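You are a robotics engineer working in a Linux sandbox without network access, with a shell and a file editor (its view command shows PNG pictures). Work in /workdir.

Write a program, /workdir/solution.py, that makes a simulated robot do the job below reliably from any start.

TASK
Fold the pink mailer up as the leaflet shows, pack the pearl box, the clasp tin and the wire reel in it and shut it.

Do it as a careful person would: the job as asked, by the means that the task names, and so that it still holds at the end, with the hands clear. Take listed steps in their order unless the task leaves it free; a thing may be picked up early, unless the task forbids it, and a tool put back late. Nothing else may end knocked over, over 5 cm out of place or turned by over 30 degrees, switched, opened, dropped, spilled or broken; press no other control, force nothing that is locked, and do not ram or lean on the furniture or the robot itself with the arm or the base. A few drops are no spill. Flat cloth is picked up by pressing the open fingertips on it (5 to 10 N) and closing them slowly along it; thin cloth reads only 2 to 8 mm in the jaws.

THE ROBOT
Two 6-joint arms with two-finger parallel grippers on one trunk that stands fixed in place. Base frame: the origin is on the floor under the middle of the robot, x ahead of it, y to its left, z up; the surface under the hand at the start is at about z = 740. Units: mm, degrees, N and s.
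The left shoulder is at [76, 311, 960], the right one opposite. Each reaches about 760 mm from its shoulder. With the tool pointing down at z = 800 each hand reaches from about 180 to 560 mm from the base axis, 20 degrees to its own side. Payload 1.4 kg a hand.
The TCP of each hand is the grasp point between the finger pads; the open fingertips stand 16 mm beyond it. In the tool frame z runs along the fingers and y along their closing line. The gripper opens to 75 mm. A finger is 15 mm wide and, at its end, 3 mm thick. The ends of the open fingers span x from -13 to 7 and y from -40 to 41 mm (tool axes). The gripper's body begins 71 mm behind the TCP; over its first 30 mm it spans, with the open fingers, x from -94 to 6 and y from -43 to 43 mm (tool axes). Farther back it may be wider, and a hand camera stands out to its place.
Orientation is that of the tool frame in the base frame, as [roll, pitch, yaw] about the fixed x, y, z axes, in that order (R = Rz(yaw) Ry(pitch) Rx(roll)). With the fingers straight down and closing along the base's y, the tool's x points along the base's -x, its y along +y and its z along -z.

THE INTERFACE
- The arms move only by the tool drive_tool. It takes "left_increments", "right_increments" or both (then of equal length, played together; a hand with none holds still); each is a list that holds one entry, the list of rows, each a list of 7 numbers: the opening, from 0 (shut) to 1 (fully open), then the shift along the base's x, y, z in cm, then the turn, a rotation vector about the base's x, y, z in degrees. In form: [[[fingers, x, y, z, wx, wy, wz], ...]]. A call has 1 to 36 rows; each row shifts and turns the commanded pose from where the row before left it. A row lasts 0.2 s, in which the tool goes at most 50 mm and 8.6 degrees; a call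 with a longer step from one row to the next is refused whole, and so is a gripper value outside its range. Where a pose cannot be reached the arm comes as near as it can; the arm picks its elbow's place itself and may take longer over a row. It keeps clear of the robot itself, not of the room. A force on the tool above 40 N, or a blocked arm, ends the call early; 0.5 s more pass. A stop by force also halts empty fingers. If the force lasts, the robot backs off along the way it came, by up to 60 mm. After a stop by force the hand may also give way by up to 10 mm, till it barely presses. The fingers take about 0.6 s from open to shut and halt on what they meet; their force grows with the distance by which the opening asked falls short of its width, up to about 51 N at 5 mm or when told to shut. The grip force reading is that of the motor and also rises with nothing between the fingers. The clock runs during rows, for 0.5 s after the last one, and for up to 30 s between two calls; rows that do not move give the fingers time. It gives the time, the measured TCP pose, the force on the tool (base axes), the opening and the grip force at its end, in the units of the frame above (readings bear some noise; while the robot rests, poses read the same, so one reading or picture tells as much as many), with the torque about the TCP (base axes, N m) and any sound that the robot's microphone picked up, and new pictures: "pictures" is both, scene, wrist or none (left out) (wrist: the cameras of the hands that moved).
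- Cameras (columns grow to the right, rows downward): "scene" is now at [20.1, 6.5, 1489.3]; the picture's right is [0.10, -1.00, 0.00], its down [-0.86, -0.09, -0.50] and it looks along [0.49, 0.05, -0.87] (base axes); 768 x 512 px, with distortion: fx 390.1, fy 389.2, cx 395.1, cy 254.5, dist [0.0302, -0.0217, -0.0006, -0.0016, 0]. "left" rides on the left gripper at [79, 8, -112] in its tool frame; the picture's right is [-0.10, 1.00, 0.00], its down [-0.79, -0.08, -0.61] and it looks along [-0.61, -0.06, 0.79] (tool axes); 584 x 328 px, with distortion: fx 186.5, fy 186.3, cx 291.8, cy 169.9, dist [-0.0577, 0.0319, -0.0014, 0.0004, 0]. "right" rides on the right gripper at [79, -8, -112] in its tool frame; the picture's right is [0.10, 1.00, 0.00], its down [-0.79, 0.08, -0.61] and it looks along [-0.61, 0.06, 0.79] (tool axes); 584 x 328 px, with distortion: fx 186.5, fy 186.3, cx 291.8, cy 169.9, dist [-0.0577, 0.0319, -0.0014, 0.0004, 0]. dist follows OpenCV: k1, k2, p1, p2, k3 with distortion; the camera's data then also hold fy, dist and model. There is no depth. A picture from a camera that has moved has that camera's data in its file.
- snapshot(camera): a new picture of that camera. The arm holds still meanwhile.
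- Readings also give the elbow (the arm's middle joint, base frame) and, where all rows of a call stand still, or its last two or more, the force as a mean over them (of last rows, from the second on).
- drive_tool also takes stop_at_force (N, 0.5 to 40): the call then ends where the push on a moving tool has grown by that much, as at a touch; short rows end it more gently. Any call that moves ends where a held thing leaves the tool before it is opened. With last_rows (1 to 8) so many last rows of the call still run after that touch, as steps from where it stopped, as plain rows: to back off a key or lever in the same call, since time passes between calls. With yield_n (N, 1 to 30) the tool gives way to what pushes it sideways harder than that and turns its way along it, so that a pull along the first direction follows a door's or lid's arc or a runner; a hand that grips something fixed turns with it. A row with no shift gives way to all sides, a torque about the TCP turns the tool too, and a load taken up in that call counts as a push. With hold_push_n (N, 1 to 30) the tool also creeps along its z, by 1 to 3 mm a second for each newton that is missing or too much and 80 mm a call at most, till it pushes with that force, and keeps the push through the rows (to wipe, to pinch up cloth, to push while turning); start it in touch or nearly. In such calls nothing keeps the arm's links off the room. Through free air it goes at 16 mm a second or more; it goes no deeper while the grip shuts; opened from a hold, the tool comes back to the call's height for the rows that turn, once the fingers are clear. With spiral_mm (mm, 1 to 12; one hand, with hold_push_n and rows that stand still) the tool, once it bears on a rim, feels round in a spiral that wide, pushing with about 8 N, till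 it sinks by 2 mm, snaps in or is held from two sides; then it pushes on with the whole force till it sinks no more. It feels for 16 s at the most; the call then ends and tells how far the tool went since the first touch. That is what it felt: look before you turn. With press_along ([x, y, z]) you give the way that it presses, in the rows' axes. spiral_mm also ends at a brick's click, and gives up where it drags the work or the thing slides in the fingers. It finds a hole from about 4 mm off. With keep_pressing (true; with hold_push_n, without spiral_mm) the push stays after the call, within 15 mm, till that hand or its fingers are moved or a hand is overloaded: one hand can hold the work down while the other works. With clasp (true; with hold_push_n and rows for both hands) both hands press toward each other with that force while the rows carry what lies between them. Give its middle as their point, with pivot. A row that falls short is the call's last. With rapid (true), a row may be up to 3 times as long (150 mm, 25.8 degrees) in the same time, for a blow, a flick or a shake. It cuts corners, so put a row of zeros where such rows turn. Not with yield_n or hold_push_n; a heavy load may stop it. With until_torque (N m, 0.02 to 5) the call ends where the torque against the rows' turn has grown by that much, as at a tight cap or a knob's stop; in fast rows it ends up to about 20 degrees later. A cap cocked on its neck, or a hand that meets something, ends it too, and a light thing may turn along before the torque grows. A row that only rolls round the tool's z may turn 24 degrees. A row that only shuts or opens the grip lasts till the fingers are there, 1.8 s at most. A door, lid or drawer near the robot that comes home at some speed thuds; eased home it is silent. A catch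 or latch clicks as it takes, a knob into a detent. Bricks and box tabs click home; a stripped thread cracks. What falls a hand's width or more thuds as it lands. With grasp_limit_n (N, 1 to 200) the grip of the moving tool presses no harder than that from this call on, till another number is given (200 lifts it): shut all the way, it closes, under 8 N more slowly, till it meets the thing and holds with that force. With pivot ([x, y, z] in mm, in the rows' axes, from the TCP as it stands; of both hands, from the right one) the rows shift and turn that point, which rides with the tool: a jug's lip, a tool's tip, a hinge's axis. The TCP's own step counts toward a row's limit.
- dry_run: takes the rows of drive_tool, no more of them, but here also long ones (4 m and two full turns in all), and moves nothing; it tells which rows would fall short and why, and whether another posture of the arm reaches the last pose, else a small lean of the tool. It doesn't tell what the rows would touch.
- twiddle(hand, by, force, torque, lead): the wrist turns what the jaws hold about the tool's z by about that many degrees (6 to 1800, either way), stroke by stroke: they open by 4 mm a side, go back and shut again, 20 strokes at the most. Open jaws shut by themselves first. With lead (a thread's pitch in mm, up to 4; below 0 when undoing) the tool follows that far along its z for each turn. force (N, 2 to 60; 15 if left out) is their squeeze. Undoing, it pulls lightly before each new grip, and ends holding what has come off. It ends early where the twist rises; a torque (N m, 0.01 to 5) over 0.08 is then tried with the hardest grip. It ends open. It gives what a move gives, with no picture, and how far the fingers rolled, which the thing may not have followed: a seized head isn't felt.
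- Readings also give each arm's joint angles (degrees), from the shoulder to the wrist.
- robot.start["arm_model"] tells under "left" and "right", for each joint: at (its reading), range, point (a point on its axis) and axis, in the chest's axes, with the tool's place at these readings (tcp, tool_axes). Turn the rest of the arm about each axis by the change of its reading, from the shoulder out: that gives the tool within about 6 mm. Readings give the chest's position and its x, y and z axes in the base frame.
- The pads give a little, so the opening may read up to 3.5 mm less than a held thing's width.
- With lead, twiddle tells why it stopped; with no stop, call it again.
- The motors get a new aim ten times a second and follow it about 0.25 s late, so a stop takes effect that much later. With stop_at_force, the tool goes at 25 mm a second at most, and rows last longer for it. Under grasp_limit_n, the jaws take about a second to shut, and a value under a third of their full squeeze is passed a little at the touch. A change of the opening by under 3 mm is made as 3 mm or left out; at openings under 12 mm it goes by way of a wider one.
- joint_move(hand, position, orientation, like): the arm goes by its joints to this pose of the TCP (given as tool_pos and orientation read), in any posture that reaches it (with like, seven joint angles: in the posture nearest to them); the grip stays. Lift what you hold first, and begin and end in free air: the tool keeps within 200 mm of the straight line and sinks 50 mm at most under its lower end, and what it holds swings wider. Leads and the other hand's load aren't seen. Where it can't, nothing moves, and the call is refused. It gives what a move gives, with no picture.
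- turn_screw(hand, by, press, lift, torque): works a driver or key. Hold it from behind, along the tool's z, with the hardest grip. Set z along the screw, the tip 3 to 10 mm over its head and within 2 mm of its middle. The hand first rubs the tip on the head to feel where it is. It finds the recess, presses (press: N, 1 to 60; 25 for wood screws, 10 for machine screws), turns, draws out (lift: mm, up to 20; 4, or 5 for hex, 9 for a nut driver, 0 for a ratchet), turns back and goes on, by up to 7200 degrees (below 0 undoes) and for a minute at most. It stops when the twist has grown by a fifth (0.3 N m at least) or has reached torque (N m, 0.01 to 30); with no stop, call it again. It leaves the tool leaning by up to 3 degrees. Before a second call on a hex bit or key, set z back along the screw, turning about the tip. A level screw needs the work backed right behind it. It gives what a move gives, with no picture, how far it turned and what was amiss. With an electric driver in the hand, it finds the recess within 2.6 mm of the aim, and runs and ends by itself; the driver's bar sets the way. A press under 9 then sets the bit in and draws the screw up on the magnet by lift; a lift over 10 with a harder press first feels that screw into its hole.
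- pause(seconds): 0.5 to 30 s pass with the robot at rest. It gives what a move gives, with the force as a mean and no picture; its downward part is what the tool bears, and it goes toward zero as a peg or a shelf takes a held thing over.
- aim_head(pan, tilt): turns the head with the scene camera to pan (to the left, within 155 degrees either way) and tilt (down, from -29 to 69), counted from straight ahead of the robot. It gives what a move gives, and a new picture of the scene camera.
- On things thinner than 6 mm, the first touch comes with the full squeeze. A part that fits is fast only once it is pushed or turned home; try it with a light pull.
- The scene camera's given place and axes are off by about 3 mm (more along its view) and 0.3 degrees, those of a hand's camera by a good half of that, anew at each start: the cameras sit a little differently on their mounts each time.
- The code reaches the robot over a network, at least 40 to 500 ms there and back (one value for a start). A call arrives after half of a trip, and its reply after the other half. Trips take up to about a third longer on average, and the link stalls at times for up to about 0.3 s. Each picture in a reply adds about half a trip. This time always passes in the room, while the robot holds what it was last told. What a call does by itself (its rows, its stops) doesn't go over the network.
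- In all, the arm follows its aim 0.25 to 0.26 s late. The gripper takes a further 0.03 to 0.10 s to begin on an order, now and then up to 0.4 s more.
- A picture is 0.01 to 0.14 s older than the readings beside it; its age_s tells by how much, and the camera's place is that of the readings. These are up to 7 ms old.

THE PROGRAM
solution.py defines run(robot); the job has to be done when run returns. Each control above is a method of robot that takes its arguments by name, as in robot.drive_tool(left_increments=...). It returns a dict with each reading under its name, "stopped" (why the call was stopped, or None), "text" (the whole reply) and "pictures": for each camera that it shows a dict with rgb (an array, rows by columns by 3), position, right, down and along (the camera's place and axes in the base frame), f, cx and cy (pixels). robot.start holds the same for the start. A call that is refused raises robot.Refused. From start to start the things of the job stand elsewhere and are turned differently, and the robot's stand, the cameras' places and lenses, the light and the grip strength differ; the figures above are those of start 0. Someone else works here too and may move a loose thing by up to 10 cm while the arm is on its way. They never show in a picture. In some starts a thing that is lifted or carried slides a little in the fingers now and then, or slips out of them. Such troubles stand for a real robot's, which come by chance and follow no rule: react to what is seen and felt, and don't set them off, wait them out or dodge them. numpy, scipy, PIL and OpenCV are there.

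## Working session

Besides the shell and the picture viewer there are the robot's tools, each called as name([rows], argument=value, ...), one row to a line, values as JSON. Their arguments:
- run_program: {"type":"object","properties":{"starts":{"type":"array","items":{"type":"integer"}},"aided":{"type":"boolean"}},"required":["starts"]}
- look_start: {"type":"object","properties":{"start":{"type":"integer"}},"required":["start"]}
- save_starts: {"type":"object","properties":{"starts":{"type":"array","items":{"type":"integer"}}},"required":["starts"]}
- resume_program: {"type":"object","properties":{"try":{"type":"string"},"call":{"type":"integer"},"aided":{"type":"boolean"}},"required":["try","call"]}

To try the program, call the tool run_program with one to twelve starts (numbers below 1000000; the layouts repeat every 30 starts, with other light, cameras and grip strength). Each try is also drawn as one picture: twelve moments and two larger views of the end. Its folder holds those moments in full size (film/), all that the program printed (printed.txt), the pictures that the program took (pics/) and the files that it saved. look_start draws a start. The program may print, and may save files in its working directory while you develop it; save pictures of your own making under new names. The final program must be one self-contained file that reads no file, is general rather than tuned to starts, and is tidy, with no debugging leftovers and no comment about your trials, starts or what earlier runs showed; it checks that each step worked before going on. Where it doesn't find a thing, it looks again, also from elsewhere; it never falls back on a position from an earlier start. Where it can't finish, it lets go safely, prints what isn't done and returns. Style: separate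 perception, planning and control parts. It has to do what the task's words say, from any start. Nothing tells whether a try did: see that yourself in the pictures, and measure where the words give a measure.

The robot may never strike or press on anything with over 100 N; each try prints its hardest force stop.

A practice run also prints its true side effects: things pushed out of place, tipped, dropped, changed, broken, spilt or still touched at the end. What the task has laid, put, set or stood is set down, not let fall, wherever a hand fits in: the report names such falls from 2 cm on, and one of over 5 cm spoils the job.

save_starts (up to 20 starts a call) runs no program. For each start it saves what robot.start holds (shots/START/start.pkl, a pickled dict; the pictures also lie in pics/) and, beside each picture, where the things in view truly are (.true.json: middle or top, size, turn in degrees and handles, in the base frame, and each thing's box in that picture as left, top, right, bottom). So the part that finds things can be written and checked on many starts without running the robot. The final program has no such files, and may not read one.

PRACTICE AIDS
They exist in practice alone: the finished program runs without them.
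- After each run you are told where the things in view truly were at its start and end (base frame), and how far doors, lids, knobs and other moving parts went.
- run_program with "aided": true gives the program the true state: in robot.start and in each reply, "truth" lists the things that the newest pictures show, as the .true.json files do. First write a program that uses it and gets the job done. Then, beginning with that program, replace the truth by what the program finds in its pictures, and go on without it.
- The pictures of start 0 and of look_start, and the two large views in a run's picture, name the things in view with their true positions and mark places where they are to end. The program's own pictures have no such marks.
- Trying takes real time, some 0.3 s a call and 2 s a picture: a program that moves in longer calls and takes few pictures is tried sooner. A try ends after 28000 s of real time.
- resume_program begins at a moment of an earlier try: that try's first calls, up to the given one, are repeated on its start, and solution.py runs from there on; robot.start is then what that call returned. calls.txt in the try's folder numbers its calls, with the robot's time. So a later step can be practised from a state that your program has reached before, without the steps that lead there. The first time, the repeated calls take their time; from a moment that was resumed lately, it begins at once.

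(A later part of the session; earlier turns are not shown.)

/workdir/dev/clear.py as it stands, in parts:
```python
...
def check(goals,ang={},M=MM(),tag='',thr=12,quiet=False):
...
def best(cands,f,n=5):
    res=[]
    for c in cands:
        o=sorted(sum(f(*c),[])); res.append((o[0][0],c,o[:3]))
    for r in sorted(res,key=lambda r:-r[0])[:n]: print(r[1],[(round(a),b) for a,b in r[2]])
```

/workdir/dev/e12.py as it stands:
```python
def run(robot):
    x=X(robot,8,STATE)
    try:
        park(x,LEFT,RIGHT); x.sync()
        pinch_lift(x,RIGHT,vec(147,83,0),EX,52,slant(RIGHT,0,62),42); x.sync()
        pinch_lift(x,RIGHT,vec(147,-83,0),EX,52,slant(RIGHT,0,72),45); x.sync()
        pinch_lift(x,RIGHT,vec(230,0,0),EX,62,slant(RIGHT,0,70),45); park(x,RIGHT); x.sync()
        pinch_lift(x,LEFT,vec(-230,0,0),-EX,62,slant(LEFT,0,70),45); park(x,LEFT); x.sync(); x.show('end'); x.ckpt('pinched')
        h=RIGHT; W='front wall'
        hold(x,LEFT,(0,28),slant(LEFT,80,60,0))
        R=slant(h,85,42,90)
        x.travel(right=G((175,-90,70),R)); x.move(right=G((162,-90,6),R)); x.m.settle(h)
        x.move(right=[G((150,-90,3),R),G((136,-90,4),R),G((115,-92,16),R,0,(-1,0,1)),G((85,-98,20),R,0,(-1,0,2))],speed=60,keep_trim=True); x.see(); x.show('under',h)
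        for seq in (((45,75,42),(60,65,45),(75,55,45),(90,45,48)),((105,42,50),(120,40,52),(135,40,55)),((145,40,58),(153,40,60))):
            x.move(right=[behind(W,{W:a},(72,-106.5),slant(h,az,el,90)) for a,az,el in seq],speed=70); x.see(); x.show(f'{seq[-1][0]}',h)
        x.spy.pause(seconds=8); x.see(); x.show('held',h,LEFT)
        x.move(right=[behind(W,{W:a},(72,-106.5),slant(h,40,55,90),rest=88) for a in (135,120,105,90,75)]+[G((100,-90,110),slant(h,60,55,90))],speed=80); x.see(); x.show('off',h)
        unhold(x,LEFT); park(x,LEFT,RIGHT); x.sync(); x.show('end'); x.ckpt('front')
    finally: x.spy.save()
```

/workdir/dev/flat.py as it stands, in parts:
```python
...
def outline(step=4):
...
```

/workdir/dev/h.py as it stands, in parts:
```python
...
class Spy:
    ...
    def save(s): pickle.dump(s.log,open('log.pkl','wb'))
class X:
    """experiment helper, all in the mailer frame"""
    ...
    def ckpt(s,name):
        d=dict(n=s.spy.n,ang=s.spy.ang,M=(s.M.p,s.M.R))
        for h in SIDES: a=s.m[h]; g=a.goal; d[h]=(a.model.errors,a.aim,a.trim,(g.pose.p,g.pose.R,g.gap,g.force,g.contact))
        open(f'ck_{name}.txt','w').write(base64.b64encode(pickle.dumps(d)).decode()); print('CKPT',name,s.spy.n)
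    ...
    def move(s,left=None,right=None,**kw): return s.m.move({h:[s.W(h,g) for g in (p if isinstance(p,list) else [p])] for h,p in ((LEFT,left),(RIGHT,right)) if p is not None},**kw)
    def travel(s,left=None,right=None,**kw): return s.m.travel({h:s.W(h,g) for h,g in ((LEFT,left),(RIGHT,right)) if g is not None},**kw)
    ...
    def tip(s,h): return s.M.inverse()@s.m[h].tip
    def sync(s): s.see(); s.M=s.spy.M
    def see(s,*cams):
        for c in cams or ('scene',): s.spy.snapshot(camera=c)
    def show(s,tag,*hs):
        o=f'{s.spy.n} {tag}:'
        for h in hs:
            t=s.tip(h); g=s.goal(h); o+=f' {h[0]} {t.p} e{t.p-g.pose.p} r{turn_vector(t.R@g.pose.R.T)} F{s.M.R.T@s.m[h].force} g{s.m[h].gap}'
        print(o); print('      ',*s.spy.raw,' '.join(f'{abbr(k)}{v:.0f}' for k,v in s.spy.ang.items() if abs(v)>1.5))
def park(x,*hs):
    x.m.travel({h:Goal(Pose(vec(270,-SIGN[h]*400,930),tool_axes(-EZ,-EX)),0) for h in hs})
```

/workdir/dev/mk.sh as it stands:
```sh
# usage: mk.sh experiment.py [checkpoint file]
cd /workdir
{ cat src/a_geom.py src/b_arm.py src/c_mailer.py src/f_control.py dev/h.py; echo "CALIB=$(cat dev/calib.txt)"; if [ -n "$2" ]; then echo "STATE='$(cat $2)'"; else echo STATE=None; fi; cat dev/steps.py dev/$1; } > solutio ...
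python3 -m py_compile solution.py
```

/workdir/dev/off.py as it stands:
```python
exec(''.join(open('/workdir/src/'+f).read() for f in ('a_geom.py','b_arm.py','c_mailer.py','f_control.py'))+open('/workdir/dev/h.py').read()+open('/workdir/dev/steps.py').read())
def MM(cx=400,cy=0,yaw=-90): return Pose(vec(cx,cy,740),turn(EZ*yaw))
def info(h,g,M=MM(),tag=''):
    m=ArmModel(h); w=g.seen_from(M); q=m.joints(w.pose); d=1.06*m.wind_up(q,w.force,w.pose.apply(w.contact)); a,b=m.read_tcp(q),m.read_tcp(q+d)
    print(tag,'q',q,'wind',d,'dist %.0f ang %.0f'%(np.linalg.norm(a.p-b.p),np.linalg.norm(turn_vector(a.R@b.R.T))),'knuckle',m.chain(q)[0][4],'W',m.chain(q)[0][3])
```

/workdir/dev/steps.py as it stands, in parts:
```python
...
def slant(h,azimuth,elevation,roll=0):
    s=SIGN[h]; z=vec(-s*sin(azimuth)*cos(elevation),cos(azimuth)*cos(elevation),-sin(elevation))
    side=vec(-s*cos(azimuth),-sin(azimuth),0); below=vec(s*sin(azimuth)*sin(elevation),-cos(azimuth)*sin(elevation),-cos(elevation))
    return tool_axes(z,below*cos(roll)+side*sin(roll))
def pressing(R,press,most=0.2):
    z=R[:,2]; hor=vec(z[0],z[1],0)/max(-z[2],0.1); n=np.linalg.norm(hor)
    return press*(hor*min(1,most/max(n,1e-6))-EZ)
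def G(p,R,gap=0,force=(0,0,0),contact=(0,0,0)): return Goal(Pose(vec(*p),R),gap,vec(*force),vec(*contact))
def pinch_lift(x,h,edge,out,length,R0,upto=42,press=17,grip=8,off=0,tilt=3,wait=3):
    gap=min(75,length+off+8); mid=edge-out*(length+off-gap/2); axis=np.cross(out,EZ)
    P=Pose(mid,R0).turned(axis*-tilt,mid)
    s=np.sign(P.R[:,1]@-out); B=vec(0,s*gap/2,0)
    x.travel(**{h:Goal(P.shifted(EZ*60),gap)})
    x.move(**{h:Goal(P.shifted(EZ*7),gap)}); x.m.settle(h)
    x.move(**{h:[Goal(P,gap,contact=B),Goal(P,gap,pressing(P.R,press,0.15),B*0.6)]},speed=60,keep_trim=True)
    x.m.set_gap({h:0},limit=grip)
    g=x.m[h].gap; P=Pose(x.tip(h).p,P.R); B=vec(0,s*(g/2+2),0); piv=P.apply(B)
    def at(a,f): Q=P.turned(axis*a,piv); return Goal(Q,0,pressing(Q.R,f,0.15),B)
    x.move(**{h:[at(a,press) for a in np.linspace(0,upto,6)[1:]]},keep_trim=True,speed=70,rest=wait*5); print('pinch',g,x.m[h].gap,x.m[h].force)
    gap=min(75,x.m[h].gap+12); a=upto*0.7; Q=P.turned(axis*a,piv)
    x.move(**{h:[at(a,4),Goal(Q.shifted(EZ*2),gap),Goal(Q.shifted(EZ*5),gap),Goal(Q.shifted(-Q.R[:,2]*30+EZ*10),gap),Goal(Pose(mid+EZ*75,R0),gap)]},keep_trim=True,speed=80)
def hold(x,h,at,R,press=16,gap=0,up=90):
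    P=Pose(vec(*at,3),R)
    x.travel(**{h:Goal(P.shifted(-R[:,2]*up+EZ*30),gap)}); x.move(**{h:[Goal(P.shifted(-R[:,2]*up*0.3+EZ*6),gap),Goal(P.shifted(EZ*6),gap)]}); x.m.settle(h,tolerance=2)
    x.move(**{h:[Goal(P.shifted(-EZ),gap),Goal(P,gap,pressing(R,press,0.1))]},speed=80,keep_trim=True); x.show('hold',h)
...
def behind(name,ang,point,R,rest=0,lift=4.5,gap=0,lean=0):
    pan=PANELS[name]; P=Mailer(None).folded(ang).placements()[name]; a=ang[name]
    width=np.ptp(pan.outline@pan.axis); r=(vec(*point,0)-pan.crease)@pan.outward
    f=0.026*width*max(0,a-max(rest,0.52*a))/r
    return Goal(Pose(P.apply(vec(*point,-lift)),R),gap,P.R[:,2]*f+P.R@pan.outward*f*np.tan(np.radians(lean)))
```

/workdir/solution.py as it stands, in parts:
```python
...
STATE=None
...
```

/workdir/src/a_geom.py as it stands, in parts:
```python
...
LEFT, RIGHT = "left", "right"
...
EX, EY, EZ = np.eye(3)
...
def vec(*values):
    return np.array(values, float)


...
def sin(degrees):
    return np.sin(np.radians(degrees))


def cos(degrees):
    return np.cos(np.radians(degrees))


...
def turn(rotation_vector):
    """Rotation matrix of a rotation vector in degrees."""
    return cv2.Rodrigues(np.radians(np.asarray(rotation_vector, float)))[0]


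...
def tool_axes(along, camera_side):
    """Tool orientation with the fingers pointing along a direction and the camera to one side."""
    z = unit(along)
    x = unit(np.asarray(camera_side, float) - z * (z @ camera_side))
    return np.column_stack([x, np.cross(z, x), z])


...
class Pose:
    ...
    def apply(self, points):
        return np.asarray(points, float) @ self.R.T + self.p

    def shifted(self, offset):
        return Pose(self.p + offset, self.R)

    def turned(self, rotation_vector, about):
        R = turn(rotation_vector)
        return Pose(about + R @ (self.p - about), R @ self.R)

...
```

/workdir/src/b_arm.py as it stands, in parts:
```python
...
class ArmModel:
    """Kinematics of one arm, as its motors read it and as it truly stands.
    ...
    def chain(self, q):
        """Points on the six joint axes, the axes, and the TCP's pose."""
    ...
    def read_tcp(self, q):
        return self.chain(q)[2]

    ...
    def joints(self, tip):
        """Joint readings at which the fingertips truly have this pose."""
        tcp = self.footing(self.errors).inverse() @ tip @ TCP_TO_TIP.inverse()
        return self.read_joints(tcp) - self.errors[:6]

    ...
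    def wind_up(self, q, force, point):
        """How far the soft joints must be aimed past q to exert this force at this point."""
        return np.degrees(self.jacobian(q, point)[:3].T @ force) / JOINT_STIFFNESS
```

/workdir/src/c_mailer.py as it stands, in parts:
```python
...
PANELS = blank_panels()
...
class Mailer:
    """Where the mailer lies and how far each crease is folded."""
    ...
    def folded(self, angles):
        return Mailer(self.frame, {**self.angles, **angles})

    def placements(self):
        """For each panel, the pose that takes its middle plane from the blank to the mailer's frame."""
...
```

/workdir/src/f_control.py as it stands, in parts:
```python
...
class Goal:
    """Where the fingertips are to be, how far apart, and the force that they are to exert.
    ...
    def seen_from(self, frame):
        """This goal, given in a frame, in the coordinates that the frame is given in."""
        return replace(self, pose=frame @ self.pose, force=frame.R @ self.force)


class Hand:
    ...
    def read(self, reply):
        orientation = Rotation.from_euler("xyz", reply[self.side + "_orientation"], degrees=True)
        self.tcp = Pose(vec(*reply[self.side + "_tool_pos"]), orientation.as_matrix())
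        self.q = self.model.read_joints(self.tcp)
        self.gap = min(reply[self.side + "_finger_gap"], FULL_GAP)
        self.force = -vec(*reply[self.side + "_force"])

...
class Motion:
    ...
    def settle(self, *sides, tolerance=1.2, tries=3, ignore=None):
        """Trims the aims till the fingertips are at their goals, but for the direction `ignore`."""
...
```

View /workdir/start0/pics/000_scene.png

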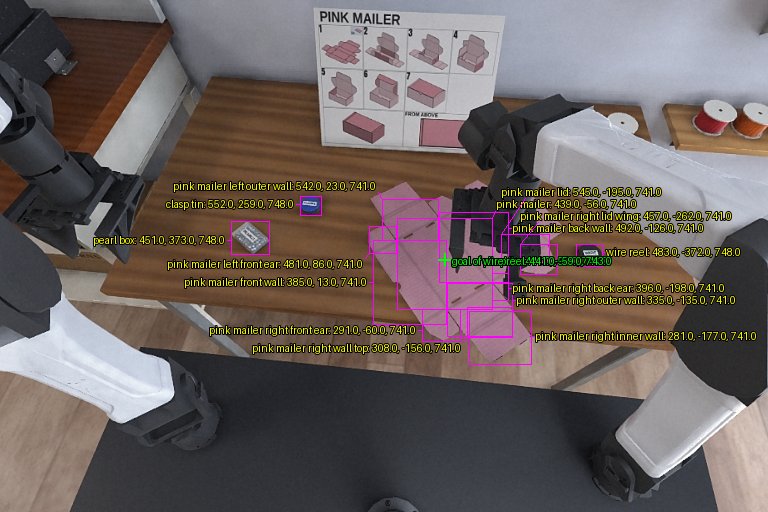

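```bash
cd /workdir && cat > dev/t.py <<'EOF'
exec(open('/workdir/dev/off.py').read())
def cmd(h,g,M,tag=''):
    m=ArmModel(h); w=g.seen_from(M); q=m.joints(w.pose); d=1.06*m.wind_up(q,w.force,w.pose.apply(w.contact)); b=m.read_tcp(q+d)
    print(tag,'q',q,'wind',d,'cam',b.apply(vec(79,0,-112)),'W',m.chain(q+d)[0][3])
for el in (72,80,85,90):
  for a in (0,45):
    R0=slant(RIGHT,0,el); P=Pose(vec(110,-83,3),R0).turned(np.cross(EX,EZ)*a,vec(95,-83,3))
    cmd(RIGHT,Goal(P,0,pressing(P.R,17,.15)),MM(393,-23),f'{el} {a}')
EOF
python3 dev/t.py
sed -i 's/slant(RIGHT,0,72),45/slant(RIGHT,0,86),45/' dev/e12.py && sh dev/mk.sh e12.py
```

```text
72 0 q [ 35.   22.6 134.4   8.  100.2  33.6] wind [-0.3  3.3  1.6 -0.4  1.  -0. ] cam [ 186.8 -143.9  826.5] W [ 281.  -147.4  983.2]
72 45 q [ 51.8  52.9  92.4  61.4 131.2  54.5] wind [ -0.6   3.7   1.1 -12.   -6.4   3. ] cam [201.4 -37.3 777.4] W [319.8  23.3 923.1]
80 0 q [ 32.2  26.9 126.6  18.   95.3  31.8] wind [-0.3  3.3  1.3 -3.6  2.3 -0. ] cam [ 211.1 -138.7  834.4] W [ 314.3 -141.7  983.2]
80 45 q [ 48.9  56.9  84.7  68.9 126.1  54.9] wind [ -0.5   3.8   1.1 -13.4  -4.9   2.9] cam [220.3 -28.  781.1] W [349.7  25.3 918.3]
85 0 q [ 30.7  30.1 121.5  24.1  92.6  30.6] wind [-0.2  3.4  1.5 -4.2  2.5 -0. ] cam [ 221.  -138.1  839.5] W [ 334.2 -138.4  979.4]
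85 45 q [ 47.   59.7  79.7  73.5 122.9  54.9] wind [ -0.5   3.8   1.  -14.3  -4.    2.9] cam [232.6 -23.4 782.4] W [368.3  25.1 914. ]
90 0 q [ 29.3  33.6 116.3  30.1  90.   29.3] wind [-0.   3.6  1.7 -4.2  2.4  0. ] cam [ 229.4 -138.2  844.5] W [ 353.6 -135.   973.1]
90 45 q [ 45.2  62.6  74.6  78.1 119.9  54.9] wind [ -0.5   3.9   1.  -15.2  -3.2   2.9] cam [245.  -19.6 783.1] W [386.6  23.7 908.6]
```

run_program(starts=[8], aided=true)

```text
start 8: the program ran to its end; ended at 153 s after 63 calls; force stops 0; side effects: none; picture: runs/028_start8/film.png
truly, at the start (base frame, mm): pink mailer middle [394.0, -21.0, 741.0], turned -88.0 degrees; pearl box middle [666.0, 266.0, 748.0], turned 91.0 degrees; pink mailer inside top [398.0, -21.0, 743.0], turned -88.0 degrees; clasp tin middle [423.0, 296.0, 748.0], turned 148.0 degrees; wire reel middle [491.0, -398.0, 748.0], turned 29.0 degrees; pink mailer right wall top middle [400.0, -186.0, 741.0], turned to 0.0 degrees (shut 90.0, open 0.0); pink mailer right outer wall middle [399.0, -151.0, 741.0], turned to -0.0 degrees (shut 90.0, open 0.0); pink mailer right front ear middle [312.0, -144.0, 741.0], turned to -0.0 degrees (shut 90.0, open 0.0); pink mailer right inner wall middle [402.0, -220.0, 741.0], turned to 0.0 degrees (shut 90.0, open 0.0); pink mailer left front ear middle [303.0, 95.0, 741.0], turned to -0.0 degrees (shut 90.0, open 0.0); pink mailer left outer wall middle [389.0, 109.0, 741.0], turned to -0.0 degrees (shut 90.0, open 0.0); pink mailer left wall top middle [387.0, 144.0, 741.0], turned to 0.0 degrees (shut 90.0, open 0.0); pink mailer right back ear middle [485.0, -138.0, 741.0], turned to 0.0 degrees (shut 90.0, open 0.0); pink mailer left inner wall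 middle [386.0, 178.0, 741.0], turned to 0.0 degrees (shut 90.0, open 0.0); pink mailer front wall middle [306.0, -25.0, 741.0], turned to 0.0 degrees (shut 90.0, open 0.0); pink mailer left back ear middle [476.0, 102.0, 741.0], turned to 0.0 degrees (shut 90.0, open 0.0)
truly, at the end (base frame, mm): pink mailer middle [392.0, -42.0, 741.0], turned -91.0 degrees; pearl box middle [666.0, 266.0, 748.0], turned 91.0 degrees; pink mailer inside top [396.0, -42.0, 743.0], turned -91.0 degrees; clasp tin middle [423.0, 296.0, 748.0], turned 148.0 degrees; wire reel middle [491.0, -398.0, 748.0], turned 29.0 degrees; pink mailer right inner wall middle [388.0, -241.0, 742.0], turned to 0.1 degrees (shut 90.0, open 0.0); pink mailer right wall top middle [389.0, -207.0, 742.0], turned to -0.1 degrees (shut 90.0, open 0.0); pink mailer right front ear middle [303.0, -152.0, 760.0], turned to 47.5 degrees (shut 90.0, open 0.0); pink mailer right outer wall middle [390.0, -172.0, 742.0], turned to 0.2 degrees (shut 90.0, open 0.0); pink mailer left inner wall middle [397.0, 155.0, 752.0], turned to 19.5 degrees (shut 90.0, open 0.0); pink mailer left wall top middle [396.0, 123.0, 742.0], turned to -0.7 degrees (shut 90.0, open 0.0); pink mailer right back ear middle [476.0, -163.0, 748.0], turned to 14.9 degrees (shut 90.0, open 0.0); pink mailer left front ear middle [308.0, 80.0, 742.0], turned to 0.1 degrees (shut 90.0, open 0.0); pink mailer left outer wall middle [395.0, 88.0, 742.0], turned to 0.1 degrees (shut 90.0, open 0.0); pink mailer front wall middle [305.0, -40.0, 742.0], turned to 0.3 degrees (shut 90.0, open 0.0); pink mailer right lid wing middle [565.0, -156.0, 742.0], turned to 0.2 degrees (shut 90.0, open 0.0)
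truly, parts that move: pink mailer right wall top turns from 90 (shut) to 0 (open) degrees: 0 at the start, -0.6 to 0 on the way, -0.1 at the end; pink mailer right outer wall turns from 90 (shut) to 0 (open) degrees: -0 at the start, -0 to 0.2 on the way, 0.2 at the end; pink mailer right front ear turns from 90 (shut) to 0 (open) degrees: -0 at the start, -0 to 64.4 on the way, 47.5 at the end; pink mailer right inner wall turns from 90 (shut) to 0 (open) degrees: 0 at the start, 0 to 0.6 on the way, 0.1 at the end; pink mailer left front ear turns from 90 (shut) to 0 (open) degrees: -0 at the start, -0 to 0.1 on the way, 0.1 at the end; pink mailer left outer wall turns from 90 (shut) to 0 (open) degrees: -0 at the start, -0.1 to 0.2 on the way, 0.1 at the end; pink mailer left wall top turns from 90 (shut) to 0 (open) degrees: 0 at the start, -0.7 to 0.9 on the way, -0.7 at the end; pink mailer right back ear turns from 90 (shut) to 0 (open) degrees: 0 at the start, -0.1 to 40.6 on the way, 14.9 at the end
pinch 49.5 42.9 [ -0.   -2.7 -18.1]
pinch 49.9 0.0 [  0.1  -1.6 -10.7]
pinch 47.3 0.0 [ -0.1  -2.9 -12.5]
pinch 59.6 57.0 [  1.9   1.1 -16.6]
40 end:
       [386.0, -53.0, 742.0] -84.0 0 RFE6 RBE15 LIW20
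CKPT pinched 40
43 hold: l [ 1.7 28.4  5.8] e[1.7 0.4 2.8] r[ 0.  -0.4 -0.3] F[  0.8   0.1 -17.2] g0.0
       [386.0, -53.0, 741.0] -84.0 0 RFE6 RBE15 LIW20
50 under: r [ 86.9 -96.   22.3] e[1.9 2.  2.3] r[-0.6  0.5 -0.6] F[-1.7 -3.3  4.1] g0.0
       [392.0, -42.0, 741.0] -91.0 0 RFE64 RBE15 LIW20
52 90: r [ 76.4 -30.   67.8] e[ 4.4 31.  16.3] r[ 7.  -0.6 -2.5] F[ 1.  -1.   2.9] g0.0
       [392.0, -42.0, 741.0] -91.0 0 RFE48 RBE15 LIW20
54 135: r [80.7 -6.2 38.7] e[ 8.7 18.2 -1.4] r[ 3.1 -2.9 -2.8] F[0.1 0.8 3.1] g0.0
       [392.0, -42.0, 741.0] -91.0 0 RFE48 RBE15 LIW20
56 153: r [ 84.2 -12.   16.3] e[ 12.2   2.  -11.9] r[-0.  -3.8 -1.7] F[ 0.1  0.8 -0.9] g0.0
       [392.0, -42.0, 741.0] -91.0 0 RFE48 RBE15 LIW20
58 held: r [ 84.2 -12.   16.3] e[ 12.2   2.  -11.9] r[-0.  -3.8 -1.7] F[ 0.1  0.8 -0.9] g0.0 l [-3.6 34.   5.7] e[-3.6  6.   2.7] r[0.7 1.1 0.7] F[  2.    1.1 -17.4] g0.0
       [392.0, -42.0, 741.0] -91.0 0 RFE48 RBE15 LIW20
60 off: r [ 99.9 -90.9 110. ] e[-0.1 -0.9 -0. ] r[-0.2 -0.1 -0. ] F[0.4 0.4 1.9] g0.0
       [392.0, -42.0, 741.0] -91.0 0 RFE48 RBE15 LIW20
63 end:
       [392.0, -42.0, 741.0] -91.0 0 RFE48 RBE15 LIW20
CKPT front 63
```

```bash
cd /workdir && for i in 2 3 4 5 6 7 8; do echo "--- e$i"; cat dev/e$i.py | cut -c1-260; done
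```

```text
--- e2
def run(robot):
    b=Bot(robot)
    try:
        M=truthframe(robot.start)
        RH=axes(M.v(0.45,-0.15,-0.87),M.v(-1,0,0))
        RL=axes(M.v(-0.25,0.5,-0.85),M.v(1,0,0))
        b.move(left=[((350,330,900),DOWN,0)],right=[((350,-200,900),DOWN,0)])
        b.move(left=[(tcp(M.p(-25,40,40),RH),RH)])
        b.move(left=[(tcp(M.p(-25,40,-15),RH),RH)],step=8)
        b.move(left=[(tcp(M.p(-25,5,-15),RH),RH)],step=5,pictures='both'); b.angles()
        M=truthframe(b.last)
        b.move(right=[(tcp(M.p(60,-135,40),RL),RL)])
        b.move(right=[(tcp(M.p(60,-135,-25),RL),RL),(tcp(M.p(60,-105,-25),RL),RL)],step=8,pictures='both')
        def P(a,r=48):
            t=np.radians(a); return tcp(M.p(60,-56.5-r*np.cos(t),r*np.sin(t)),RL)
        for a in (-15,0,15,30,0,-15,15,30,45,60,30,0,30,60,75,90,60,30,60,90,105):
            b.move(right=[(P(a),RL)],step=5,pictures='wrist',tag=f'a{a}'); b.angles()
    finally: b.save()
--- e3
def run(robot):
    b=Bot(robot)
    try:
        M=truthframe(robot.start)
        b.move(left=[((300,420,950),DOWN,0)],right=[((350,-250,900),DOWN,0)],pictures='scene')
        h='right'
        base=axes(M.v(0,0,-1),M.v(1,-0.6,0))
        for (x,y,z) in [(0,0,120),(130,-70,60),(130,90,60),(200,0,60),(-20,-90,60),(110,160,80)]:
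            b.move(right=[(tcp(M.p(x,y,z),base),base)],pictures='wrist',tag='view')
        for ax,an in [(0,0),(0,15),(0,30),(0,45),(0,-15),(0,-30),(0,-45),(1,-15),(1,-30),(1,-42),(1,15),(1,30)]:
            R=base@rv(np.eye(3)[ax]*an)
            P=M.p(40,0,0)
            if margin(h,tcp(P,R),R)<2: print('skip',ax,an); continue
            b.move(right=[(tcp(P+[0,0,40],R),R)])
            b.move(right=[(tcp(P+[0,0,-4],R),R)],step=8,pictures='wrist',tag=f'touch {ax} {an}')
            b.move(right=[(tcp(P+[0,0,40],R),R)])
    finally: b.save()
--- e4
def run(robot):
    b=Bot2(robot)
    try:
        RH=axes((0.4,-0.25,-0.87),(-1,0,0))
        RL=axes((-0.15,0.6,-0.78),(1,0,0))
        b.move(left=[((350,330,900),DOWN,0)],right=[((350,-200,900),DOWN,0)])
        b.go('left',(-60,-35,30),RH); b.look('left')
        b.go('right',(60,-150,40),RL); b.look('right')
        b.go('left',(-60,-38,-25),RH,step=8)
        b.go('right',(60,-140,-15),RL,step=10)
        b.servo('right',(60,-118,-15),RL,step=8,n=2,pictures='wrist'); b.angles()
        def P(a,r=60):
            t=np.radians(a); return (60,-56.5-r*np.cos(t),r*np.sin(t)-13)
        for a in (5,10,15,20,25,30,35,40,45,50,60,50,40,30,20,40,60,70,80,90,100,90,80,70,60,50):
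            b.servo('right',P(a),RL,step=5,pictures='wrist',tag=f'a{a}'); b.angles()
    finally: b.save()
--- e5
def run(robot):
    b=Bot2(robot)
    try:
        R0=axes((0,0,-1),(1,0,0))
        T=lambda a: rv([a,0,0])@R0   # a>0: fingers point to +y
        b.move(left=[((330,380,930),DOWN,0)],right=[((350,-200,900),DOWN,1)])
        h='right'
        b.go(h,(50,-86,25),T(3.5)); b.look(h)
        b.servo(h,(50,-86,10),T(3.5),n=2); b.look(h)
        b.servo(h,(50,-86,6),T(3.5),n=1)
        b.move(right=[(b.p[h]+[0,0,-28],None)],step=6); b.look(h)
        b.move(right=[(None,None,0)]*6,grasp_limit_n=6,pictures='wrist'); b.angles(); print(b.last['right_gripper_force'])
        R=b.rot(h); side=np.sign((b.M.R.T@R[:,1])[1])
        for k in range(8):
            R=b.rot(h); piv=b.pos(h)+R@[3,side*b.last['right_finger_gap']/2,16]
            Q=rv(b.M.v(-5,0,0))
            b.move(right=[(b.p[h]+piv+Q@(b.pos(h)-piv)-b.pos(h),Q@b.R[h])],ang=2,pictures='wrist'); b.angles(); print(b.last['right_gripper_force'])
    finally: b.save()
--- e6
def run(robot):
    x=X(robot,8,STATE)
    try:
        park(x,LEFT,RIGHT)
        for press,G,off in ((22,10,-2),(22,10,2),(28,14,0)):
            x.sync(); print('TRY',press,G,off)
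            if x.spy.ang.get('front',0)>3: break
            pinch_lift(x,RIGHT,vec(50,-119.5,0),-EY,63,tool_axes(-EZ,EX),[(12,G,2),(24,G,3),(32,G*.8,4),(42,G*.6,5)],press,G,off)
        x.sync()
        pinch_lift(x,RIGHT,vec(147,83,0),EX,52,tool_axes(-EZ,-EY),[(12,8,2),(24,8,3),(36,6,4),(48,5,4),(58,4,4)],20,8,0)
        x.sync()
        pinch_lift(x,LEFT,vec(-230,0,0),-EX,62,tool_axes(-EZ,-EY),[(12,8,2),(24,8,3),(36,6,4),(48,5,4),(58,4,4)],20,8,-2)
    finally: x.spy.save()
--- e7
def run(robot):
    x=X(robot,8,STATE)
    try:
        park(x,LEFT,RIGHT); x.sync()
        pinch_lift(x,RIGHT,vec(138,190,0),EX,51,slant(RIGHT,0,52),44); x.sync()
        pinch_lift(x,RIGHT,vec(230,0,0),EX,62,slant(RIGHT,0,70),44); x.sync()
        pinch_lift(x,RIGHT,vec(50,-119.5,0),-EY,63,tool_axes(-EZ,EX),42); park(x,RIGHT); x.sync()
        pinch_lift(x,LEFT,vec(-230,0,0),-EX,62,slant(LEFT,0,70),44); park(x,LEFT); x.sync(); x.show('end'); x.ckpt('pinched')
    finally: x.spy.save()
--- e8
def run(robot):
    x=X(robot,8,STATE)
    try:
        park(x,LEFT,RIGHT); x.sync()
        h=RIGHT; R=tool_axes(-EZ,-EY)
        hold(x,h,(0,0),R,12); P=x.goal(h).pose
        for f in range(2,13,1):
            x.move(right=Goal(P,0,-EZ*12+EX*f),keep_trim=True,pictures='wrist'); x.show(f'f={f}',h)
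            if abs(x.tip(h).p[0])>15: break
        unhold(x,h); park(x,RIGHT); x.sync()
        hold(x,LEFT,(-30,0),slant(LEFT,60,60),15); x.sync()
        P=Pose(vec(200,-64,-1),R); x.travel(right=Goal(P.shifted(EZ*40))); x.move(right=Goal(P.shifted(EZ*6))); x.m.settle(h); x.move(right=Goal(P,0,-EZ*1.5),keep_trim=True)
        P=P.shifted(EY*9)
        for f in range(1,11,1):
            x.move(right=Goal(P,0,-EZ*1.5+EY*f),keep_trim=True,pictures='wrist'); x.show(f'f={f}',h)
            if x.tip(h).p[1]>-35: break
        unhold(x,h); unhold(x,LEFT)
    finally: x.spy.save()
```

```bash
cd /workdir && cat > dev/t.py <<'EOF'
exec(open('/workdir/dev/clear.py').read())
W='front wall'
def f(hx,az,el,roll,px,gap,tx):
    H=G((hx,25,3),slant(LEFT,az,el,roll),0,(0,0,-16)); o=[]
    for a,e in ((0,78),(45,75),(90,70),(150,62)):
        R=tool_axes(vec(-tx,cos(e),-sin(e)),EX)
        g=behind(W,{W:a},(px,-112),R,gap=gap); g=Goal(g.pose.shifted(R[:,1]*np.sign(R[1,1])*gap/2),gap,g.force)
        if a==0: g=G((px,-123+gap/2,2),R,gap,(0,8,0))
        o.append([x for x in check({LEFT:H,RIGHT:g},{W:a},MM(395),quiet=True) if x[1]!='r.finger-front wall'])
    return o
best(itertools.product((0,-25),(70,100),(50,60),(0,90),(40,65),(0,),(0,0.3)),f,12)
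EOF
time python3 dev/t.py
```

```text
(0, 100, 60, 90, 40, 0, 0.3) [(28, 'l.finger-front wall'), (34, 'l.cam-front wall'), (36, 'l.cam-left front ear')]
(-25, 100, 60, 90, 40, 0, 0.3) [(28, 'l.finger-front wall'), (36, 'l.cam-left front ear'), (42, 'l.cam-front wall')]
(-25, 100, 60, 90, 65, 0, 0) [(28, 'l.finger-front wall'), (31, 'r.finger-right front ear'), (32, 'body-body')]
(0, 100, 60, 90, 65, 0, 0) [(27, 'cam-body'), (28, 'l.finger-front wall'), (30, 'body-body')]
(-25, 100, 60, 90, 40, 0, 0) [(27, 'cam-body'), (28, 'l.finger-front wall'), (30, 'body-body')]
(0, 100, 60, 90, 65, 0, 0.3) [(26, 'r.finger-right front ear'), (27, 'r.finger-right front ear'), (28, 'l.finger-front wall')]
(-25, 100, 60, 90, 65, 0, 0.3) [(26, 'r.finger-right front ear'), (27, 'r.finger-right front ear'), (28, 'l.finger-front wall')]
(-25, 100, 50, 90, 40, 0, 0) [(24, 'l.cam-left front ear'), (29, 'l.finger-front wall'), (35, 'body-body')]
(-25, 100, 50, 90, 40, 0, 0.3) [(24, 'l.cam-left front ear'), (29, 'l.finger-front wall'), (39, 'l.body-left back ear')]
(-25, 100, 50, 90, 65, 0, 0) [(24, 'l.cam-left front ear'), (29, 'l.finger-front wall'), (31, 'r.finger-right front ear')]
(-25, 100, 50, 90, 65, 0, 0.3) [(24, 'l.cam-left front ear'), (26, 'r.finger-right front ear'), (27, 'r.finger-right front ear')]
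(0, 100, 50, 90, 40, 0, 0) [(21, 'l.cam-left front ear'), (24, 'cam-body'), (25, 'l.cam-front wall')]
real	0m11.477s
user	0m11.472s
sys	0m0.096s
```

```bash
cd /workdir && cat >> dev/steps.py <<'EOF'
def edge_goal(name,ang,point,R,radial,extra=0,gap=0,shift=(0,0,0),rest=0,low=1.0):
    pan=PANELS[name]; P=Mailer(None).folded(ang).placements()[name]; a=ang[name]
    width=np.ptp(pan.outline@pan.axis); r=(vec(*point,0)-pan.crease)@pan.outward
    f=0.026*width*max(0,a-max(rest,0.45*a))/r+extra
    return Goal(Pose(P.apply(vec(*point,-low))+vec(*shift),R),gap,P.R[:,2]*f-P.R@pan.outward*radial)
EOF
cat > dev/e14.py <<'EOF'
def run(robot):
    x=X(robot,8,STATE)
    try:
        if not STATE:
            park(x,LEFT,RIGHT); x.sync()
            hold(x,LEFT,(0,25),slant(LEFT,100,60,90)); x.sync(); x.ckpt('hold')
        h=RIGHT; W='front wall'; e=78; X0=35
        R=tool_axes(vec(0,cos(e),-sin(e)),EX)
        x.travel(right=G((X0,-132,70),R)); x.move(right=G((X0,-132,6),R)); x.m.settle(h)
        for k in range(2):
            x.move(right=[G((X0,-132,0.6),R,0,(0,0,-3)),G((X0,-123,0.6),R,0,(0,2,-3)),G((X0,-122.5,0.6),R,0,(0,10,-2))],speed=60,keep_trim=True); x.see(); x.show('edge',h)
            for seq in ((0,5,10),(15,20),(30,40)):
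                x.move(right=[edge_goal(W,{W:a},(X0,-119.5),R,8,shift=(0,-3,0)) for a in seq],speed=70,keep_trim=True); x.see(); x.show(f'{seq[-1]}',h)
            x.move(right=[edge_goal(W,{W:20},(X0,-119.5),R,0,shift=(0,-12,0)),G((X0,-132,6),R)]); x.see(); x.show('back',h)
    finally: x.spy.save()
EOF
sh dev/mk.sh e14.py
```

```text
(no output)
```

run_program(starts=[8], aided=true)

```text
start 8: the program ran to its end; ended at 37 s after 31 calls; force stops 0; side effects: mailer is still touched; picture: runs/029_start8/film.png
truly, at the start (base frame, mm): pink mailer middle [394.0, -21.0, 741.0], turned -88.0 degrees; pearl box middle [666.0, 266.0, 748.0], turned 91.0 degrees; pink mailer inside top [398.0, -21.0, 743.0], turned -88.0 degrees; clasp tin middle [423.0, 296.0, 748.0], turned 148.0 degrees; wire reel middle [491.0, -398.0, 748.0], turned 29.0 degrees; pink mailer right wall top middle [400.0, -186.0, 741.0], turned to 0.0 degrees (shut 90.0, open 0.0); pink mailer right outer wall middle [399.0, -151.0, 741.0], turned to -0.0 degrees (shut 90.0, open 0.0); pink mailer right front ear middle [312.0, -144.0, 741.0], turned to -0.0 degrees (shut 90.0, open 0.0); pink mailer right inner wall middle [402.0, -220.0, 741.0], turned to 0.0 degrees (shut 90.0, open 0.0); pink mailer left front ear middle [303.0, 95.0, 741.0], turned to -0.0 degrees (shut 90.0, open 0.0); pink mailer left outer wall middle [389.0, 109.0, 741.0], turned to -0.0 degrees (shut 90.0, open 0.0); pink mailer left wall top middle [387.0, 144.0, 741.0], turned to 0.0 degrees (shut 90.0, open 0.0); pink mailer right back ear middle [485.0, -138.0, 741.0], turned to 0.0 degrees (shut 90.0, open 0.0); pink mailer left inner wall middle [386.0, 178.0, 741.0], turned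 to 0.0 degrees (shut 90.0, open 0.0); pink mailer front wall middle [306.0, -25.0, 741.0], turned to 0.0 degrees (shut 90.0, open 0.0); pink mailer left back ear middle [476.0, 102.0, 741.0], turned to 0.0 degrees (shut 90.0, open 0.0)
truly, at the end (base frame, mm): pink mailer middle [394.0, -21.0, 741.0], turned -88.0 degrees; pearl box middle [666.0, 266.0, 748.0], turned 91.0 degrees; pink mailer inside top [398.0, -21.0, 743.0], turned -88.0 degrees; clasp tin middle [423.0, 296.0, 748.0], turned 148.0 degrees; wire reel middle [491.0, -398.0, 748.0], turned 29.0 degrees; pink mailer front wall middle [306.0, -25.0, 741.0], turned to -0.0 degrees (shut 90.0, open 0.0); pink mailer back wall middle [482.0, -18.0, 741.0], turned to 0.0 degrees (shut 90.0, open 0.0); pink mailer right front ear middle [312.0, -144.0, 742.0], turned to 0.0 degrees (shut 90.0, open 0.0); pink mailer left outer wall middle [389.0, 109.0, 741.0], turned to 0.0 degrees (shut 90.0, open 0.0); pink mailer left back ear middle [476.0, 102.0, 742.0], turned to 0.0 degrees (shut 90.0, open 0.0); pink mailer right back ear middle [485.0, -138.0, 742.0], turned to 0.0 degrees (shut 90.0, open 0.0); pink mailer right outer wall middle [399.0, -151.0, 741.0], turned to 0.0 degrees (shut 90.0, open 0.0); pink mailer lid middle [568.0, -14.0, 741.0], turned to -0.0 degrees (shut 90.0, open 0.0); pink mailer left front ear middle [303.0, 95.0, 742.0], turned to 0.0 degrees (shut 90.0, open 0.0); pink mailer left wall top middle [387.0, 144.0, 742.0], turned to -0.0 degrees (shut 90.0, open 0.0); pink mailer right wall top middle [401.0, -186.0, 742.0], turned to -0.0 degrees (shut 90.0, open 0.0)
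truly, parts that move: pink mailer right wall top turns from 90 (shut) to 0 (open) degrees: 0 at the start, 0 to 0 on the way, -0 at the end; pink mailer right outer wall turns from 90 (shut) to 0 (open) degrees: -0 at the start, -0 to -0 on the way, 0 at the end; pink mailer right front ear turns from 90 (shut) to 0 (open) degrees: -0 at the start, -0 to -0 on the way, 0 at the end; pink mailer right inner wall turns from 90 (shut) to 0 (open) degrees: 0 at the start, 0 to 0 on the way, 0 at the end; pink mailer left front ear turns from 90 (shut) to 0 (open) degrees: -0 at the start, -0 to -0 on the way, 0 at the end; pink mailer left outer wall turns from 90 (shut) to 0 (open) degrees: -0 at the start, -0 to -0 on the way, 0 at the end; pink mailer left wall top turns from 90 (shut) to 0 (open) degrees: 0 at the start, 0 to 0 on the way, -0 at the end; pink mailer right back ear turns from 90 (shut) to 0 (open) degrees: 0 at the start, 0 to 0 on the way, 0 at the end
5 hold: l [ 2.6 26.3  4.2] e[2.6 1.3 1.2] r[ 0.5 -0.3 -0.2] F[  0.9  -2.5 -17.9] g0.0
       [394.0, -21.0, 741.0] -88.0 0 
CKPT hold 6
13 edge: r [ 19.5 -69.4  20.9] e[-15.5  53.1  20.3] r[11.6  2.8  0.7] F[ 1.8 -0.8  2.4] g0.0
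       [394.0, -21.0, 741.0] -88.0 0 
15 10: r [ 20.2 -76.4  28. ] e[-14.8  45.3  16.5] r[10.1  2.2  0.6] F[-2.5  0.2 -1.1] g0.0
       [394.0, -21.0, 741.0] -88.0 0 
17 20: r [ 21.2 -75.5  35.6] e[-13.8  43.5  13.5] r[9.7 2.6 0.7] F[ 2.4 -0.2  2.5] g0.0
       [394.0, -21.0, 741.0] -88.0 0 
19 40: r [ 22.6 -72.5  47. ] e[-12.4  35.9   5.8] r[8.  2.6 0.4] F[ 1.1 -0.7  0.7] g0.0
       [394.0, -21.0, 741.0] -88.0 0 
21 back: r [  35.9 -132.6    5.1] e[ 0.9 -0.6 -0.9] r[-0.1  0.  -0. ] F[ 0.6 -0.9 -1.6] g0.0
       [394.0, -21.0, 741.0] -88.0 0 
23 edge: r [ 16.3 -72.2  16.1] e[-18.7  50.3  15.5] r[11.5  3.2  0.3] F[-0.6  0.2 -0.4] g0.0
       [394.0, -21.0, 741.0] -88.0 0 
25 10: r [ 19.3 -78.7  21.2] e[-15.7  43.1   9.7] r[10.   2.5  0.1] F[ 1.3 -1.2  0.6] g0.0
       [394.0, -21.0, 741.0] -88.0 0 
27 20: r [ 21.6 -80.4  28.9] e[-13.4  38.6   6.8] r[9.  2.3 0. ] F[0.8 0.6 0.2] g0.0
       [394.0, -21.0, 741.0] -88.0 0 
29 40: r [ 25.  -75.   41.8] e[-10.   33.4   0.6] r[ 7.2  1.8 -0. ] F[-1.2  1.4 -0.1] g0.0
       [394.0, -21.0, 741.0] -88.0 0 
31 back: r [  37.  -132.3    5.1] e[ 2.  -0.3 -0.9] r[-0.3 -0.1 -0.1] F[-2.3  2.  -1.3] g0.0
       [394.0, -21.0, 741.0] -88.0 0
```

```bash
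cd /workdir && python3 - <<'EOF'
s=open('dev/steps.py').read()
s=s.replace("""    x.move(**{h:[at(a,press) for a in np.linspace(0,upto,6)[1:]]},keep_trim=True,speed=70,rest=wait*5); print('pinch',g,x.m[h].gap,x.m[h].force)""",
"""    if trace:
        x.see(h); x.show('shut',h)
        for a in np.linspace(0,upto,6)[1:]: x.move(**{h:at(a,press)},keep_trim=True,speed=70,pictures='wrist'); x.show(f'{a:.0f}',h)
        x.spy.pause(seconds=wait)
    else: x.move(**{h:[at(a,press) for a in np.linspace(0,upto,6)[1:]]},keep_trim=True,speed=70,rest=wait*5)
    print('pinch',g,x.m[h].gap,x.m[h].force)""").replace("tilt=3,wait=3)","tilt=3,wait=3,trace=False)")
open('dev/steps.py','w').write(s)
EOF
cat > dev/e15.py <<'EOF'
def run(robot):
    x=X(robot,8,STATE)
    try:
        park(x,LEFT,RIGHT); x.sync()
        pinch_lift(x,RIGHT,vec(40,-119.5,0),-EY,63,slant(RIGHT,90,65),42,trace=True); park(x,RIGHT); x.sync(); x.show('end')
    finally: x.spy.save()
EOF
sh dev/mk.sh e15.py
```

```text
(no output)
```

run_program(starts=[8], aided=true)

```text
start 8: the program ran to its end; ended at 36 s after 16 calls; force stops 0; side effects: none; picture: runs/030_start8/film.png
truly, at the start (base frame, mm): pink mailer middle [394.0, -21.0, 741.0], turned -88.0 degrees; pearl box middle [666.0, 266.0, 748.0], turned 91.0 degrees; pink mailer inside top [398.0, -21.0, 743.0], turned -88.0 degrees; clasp tin middle [423.0, 296.0, 748.0], turned 148.0 degrees; wire reel middle [491.0, -398.0, 748.0], turned 29.0 degrees; pink mailer right wall top middle [400.0, -186.0, 741.0], turned to 0.0 degrees (shut 90.0, open 0.0); pink mailer right outer wall middle [399.0, -151.0, 741.0], turned to -0.0 degrees (shut 90.0, open 0.0); pink mailer right front ear middle [312.0, -144.0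, 741.0], turned to -0.0 degrees (shut 90.0, open 0.0); pink mailer right inner wall middle [402.0, -220.0, 741.0], turned to 0.0 degrees (shut 90.0, open 0.0); pink mailer left front ear middle [303.0, 95.0, 741.0], turned to -0.0 degrees (shut 90.0, open 0.0); pink mailer left outer wall middle [389.0, 109.0, 741.0], turned to -0.0 degrees (shut 90.0, open 0.0); pink mailer left wall top middle [387.0, 144.0, 741.0], turned to 0.0 degrees (shut 90.0, open 0.0); pink mailer right back ear middle [485.0, -138.0, 741.0], turned to 0.0 degrees (shut 90.0, open 0.0); pink mailer left inner wall middle [386.0, 178.0, 741.0], turned to 0.0 degrees (shut 90.0, open 0.0); pink mailer front wall middle [306.0, -25.0, 741.0], turned to 0.0 degrees (shut 90.0, open 0.0); pink mailer left back ear middle [476.0, 102.0, 741.0], turned to 0.0 degrees (shut 90.0, open 0.0)
truly, at the end (base frame, mm): pink mailer middle [368.0, -22.0, 742.0], turned -90.0 degrees; pearl box middle [666.0, 266.0, 748.0], turned 91.0 degrees; pink mailer inside top [372.0, -22.0, 743.0], turned -90.0 degrees; clasp tin middle [423.0, 296.0, 748.0], turned 148.0 degrees; wire reel middle [491.0, -398.0, 748.0], turned 29.0 degrees; pink mailer right inner wall middle [368.0, -221.0, 742.0], turned to -0.0 degrees (shut 90.0, open 0.0); pink mailer right wall top middle [368.0, -187.0, 742.0], turned to -0.0 degrees (shut 90.0, open 0.0); pink mailer left inner wall middle [369.0, 177.0, 742.0], turned to 0.0 degrees (shut 90.0, open 0.0); pink mailer right front ear middle [282.0, -142.0, 742.0], turned to 0.1 degrees (shut 90.0, open 0.0); pink mailer right outer wall middle [368.0, -152.0, 742.0], turned to 0.0 degrees (shut 90.0, open 0.0); pink mailer left wall top middle [369.0, 143.0, 742.0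], turned to 0.0 degrees (shut 90.0, open 0.0); pink mailer left front ear middle [282.0, 98.0, 742.0], turned to 0.0 degrees (shut 90.0, open 0.0); pink mailer left outer wall middle [369.0, 108.0, 742.0], turned to 0.0 degrees (shut 90.0, open 0.0); pink mailer right back ear middle [455.0, -142.0, 742.0], turned to 0.0 degrees (shut 90.0, open 0.0); pink mailer left back ear middle [455.0, 98.0, 742.0], turned to 0.1 degrees (shut 90.0, open 0.0); pink mailer front wall middle [281.0, -22.0, 742.0], turned to 0.0 degrees (shut 90.0, open 0.0)
truly, parts that move: pink mailer right wall top turns from 90 (shut) to 0 (open) degrees: 0 at the start, 0 to 0 on the way, -0 at the end; pink mailer right outer wall turns from 90 (shut) to 0 (open) degrees: -0 at the start, -0 to 0.1 on the way, 0 at the end; pink mailer right front ear turns from 90 (shut) to 0 (open) degrees: -0 at the start, -0 to 0.1 on the way, 0.1 at the end; pink mailer right inner wall turns from 90 (shut) to 0 (open) degrees: 0 at the start, 0 to 0 on the way, -0 at the end; pink mailer left front ear turns from 90 (shut) to 0 (open) degrees: -0 at the start, -0 to -0 on the way, 0 at the end; pink mailer left outer wall turns from 90 (shut) to 0 (open) degrees: -0 at the start, -0 to 0.1 on the way, 0 at the end; pink mailer left wall top turns from 90 (shut) to 0 (open) degrees: 0 at the start, 0 to 0 on the way, 0 at the end; pink mailer right back ear turns from 90 (shut) to 0 (open) degrees: 0 at the start, 0 to 0 on the way, 0 at the end
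7 shut: r [ 36.4 -93.6   2.6] e[-3.6 -1.6  2.6] r[-0.9  0.8 -0.1] F[ -1.9  -0.7 -20.7] g59.6
       [392.0, -21.0, 742.0] -88.0 0 
8 8: r [ 37.2 -93.7   6. ] e[ 0.8 -0.1 -1.3] r[ 0.6 -0.7 -0.3] F[ -4.1   0.2 -18.2] g59.6
       [392.0, -21.0, 742.0] -88.0 0 FW6
9 17: r [ 36.3 -89.3   8.9] e[-0.1  3.5 -3. ] r[ 1.  -0.2 -0.2] F[ -1.7  -3.2 -17.1] g43.1
       [388.0, -21.0, 742.0] -88.0 0 
10 25: r [ 36.7 -86.2   8.9] e[ 0.2  5.1 -7.4] r[ 1.6 -0.2  0.1] F[ -1.8  -0.8 -15. ] g24.6
       [383.0, -20.0, 742.0] -89.0 0 
11 34: r [ 36.5 -82.7   5.1] e[  0.1   6.6 -15.3] r[2.6 0.4 0.6] F[ -0.8  -3.9 -10.9] g0.2
       [377.0, -21.0, 742.0] -90.0 0 
12 42: r [ 37.1 -82.3   6. ] e[  0.7   4.3 -18.3] r[ 2.5 -0.1  0.9] F[ -2.6  -0.4 -11.8] g0.0
       [377.0, -21.0, 742.0] -90.0 0 
pinch 59.6 0.0 [ -0.5   2.6 -11.8]
16 end:
       [368.0, -22.0, 742.0] -90.0 0
```

```bash
cd /workdir && cat >> dev/steps.py <<'EOF'
def ratchet(x,h,edge,out,length,R0,stages=((7,3),(13,2),(22,1),(42,3)),press=17,grip=8,off=0,tilt=3,trace=False):
    gap=min(75,length+off+8); mid=edge-out*(length+off-gap/2); axis=np.cross(out,EZ)
    P=Pose(mid,R0).turned(axis*-tilt,mid)
    s=np.sign(P.R[:,1]@-out); B=vec(0,s*gap/2,0)
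    x.travel(**{h:Goal(P.shifted(EZ*60),gap)})
    x.move(**{h:Goal(P.shifted(EZ*7),gap)}); x.m.settle(h)
    x.move(**{h:[Goal(P,gap,contact=B),Goal(P,gap,pressing(P.R,press,0.15),B*0.6)]},speed=60,keep_trim=True)
    piv=Pose(x.tip(h).p,P.R).apply(B); piv[2]=2
    def at(a,f,g,share=1):
        Q=Pose(piv,turn(axis*a)@P.R); b=vec(0,s*g/2,0); return Goal(Pose(Q.apply(-b),Q.R),0,pressing(Q.R,f,0.15),b*share)
    for k,(upto,wait) in enumerate(stages):
        x.move(**{h:at(0,press,length+off,0.6)},keep_trim=True,rest=5,grasp_limit_n=grip); g=x.m[h].gap+2
        if trace: x.see(h); x.show('shut',h)
        x.move(**{h:[at(a,press,g) for a in np.linspace(0,upto,4)[1:]]},keep_trim=True,speed=70,rest=wait*5)
        if trace: x.see(h); x.show(f'up {upto}',h)
        if k==len(stages)-1: break
        x.move(**{h:[replace(at(upto,press,gap),gap=gap)]},keep_trim=True,rest=2)
        x.move(**{h:[replace(at(0,press,gap,0.6),gap=gap)]},keep_trim=True,speed=70)
    gap=min(75,x.m[h].gap+12); a=upto*0.7; Q=at(a,4,g).pose
    x.move(**{h:[at(a,4,g),Goal(Q.shifted(EZ*2),gap),Goal(Q.shifted(EZ*5),gap),Goal(Q.shifted(-Q.R[:,2]*30+EZ*10),gap),Goal(Pose(mid+EZ*75,R0),gap)]},keep_trim=True,speed=80)
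EOF
cat > dev/e15.py <<'EOF'
def run(robot):
    x=X(robot,8,STATE)
    try:
        park(x,LEFT,RIGHT); x.sync()
        ratchet(x,RIGHT,vec(40,-119.5,0),-EY,63,slant(RIGHT,90,65),trace=True); park(x,RIGHT); x.sync(); x.show('end')
    finally: x.spy.save()
EOF
sh dev/mk.sh e15.py
```

```text
(no output)
```

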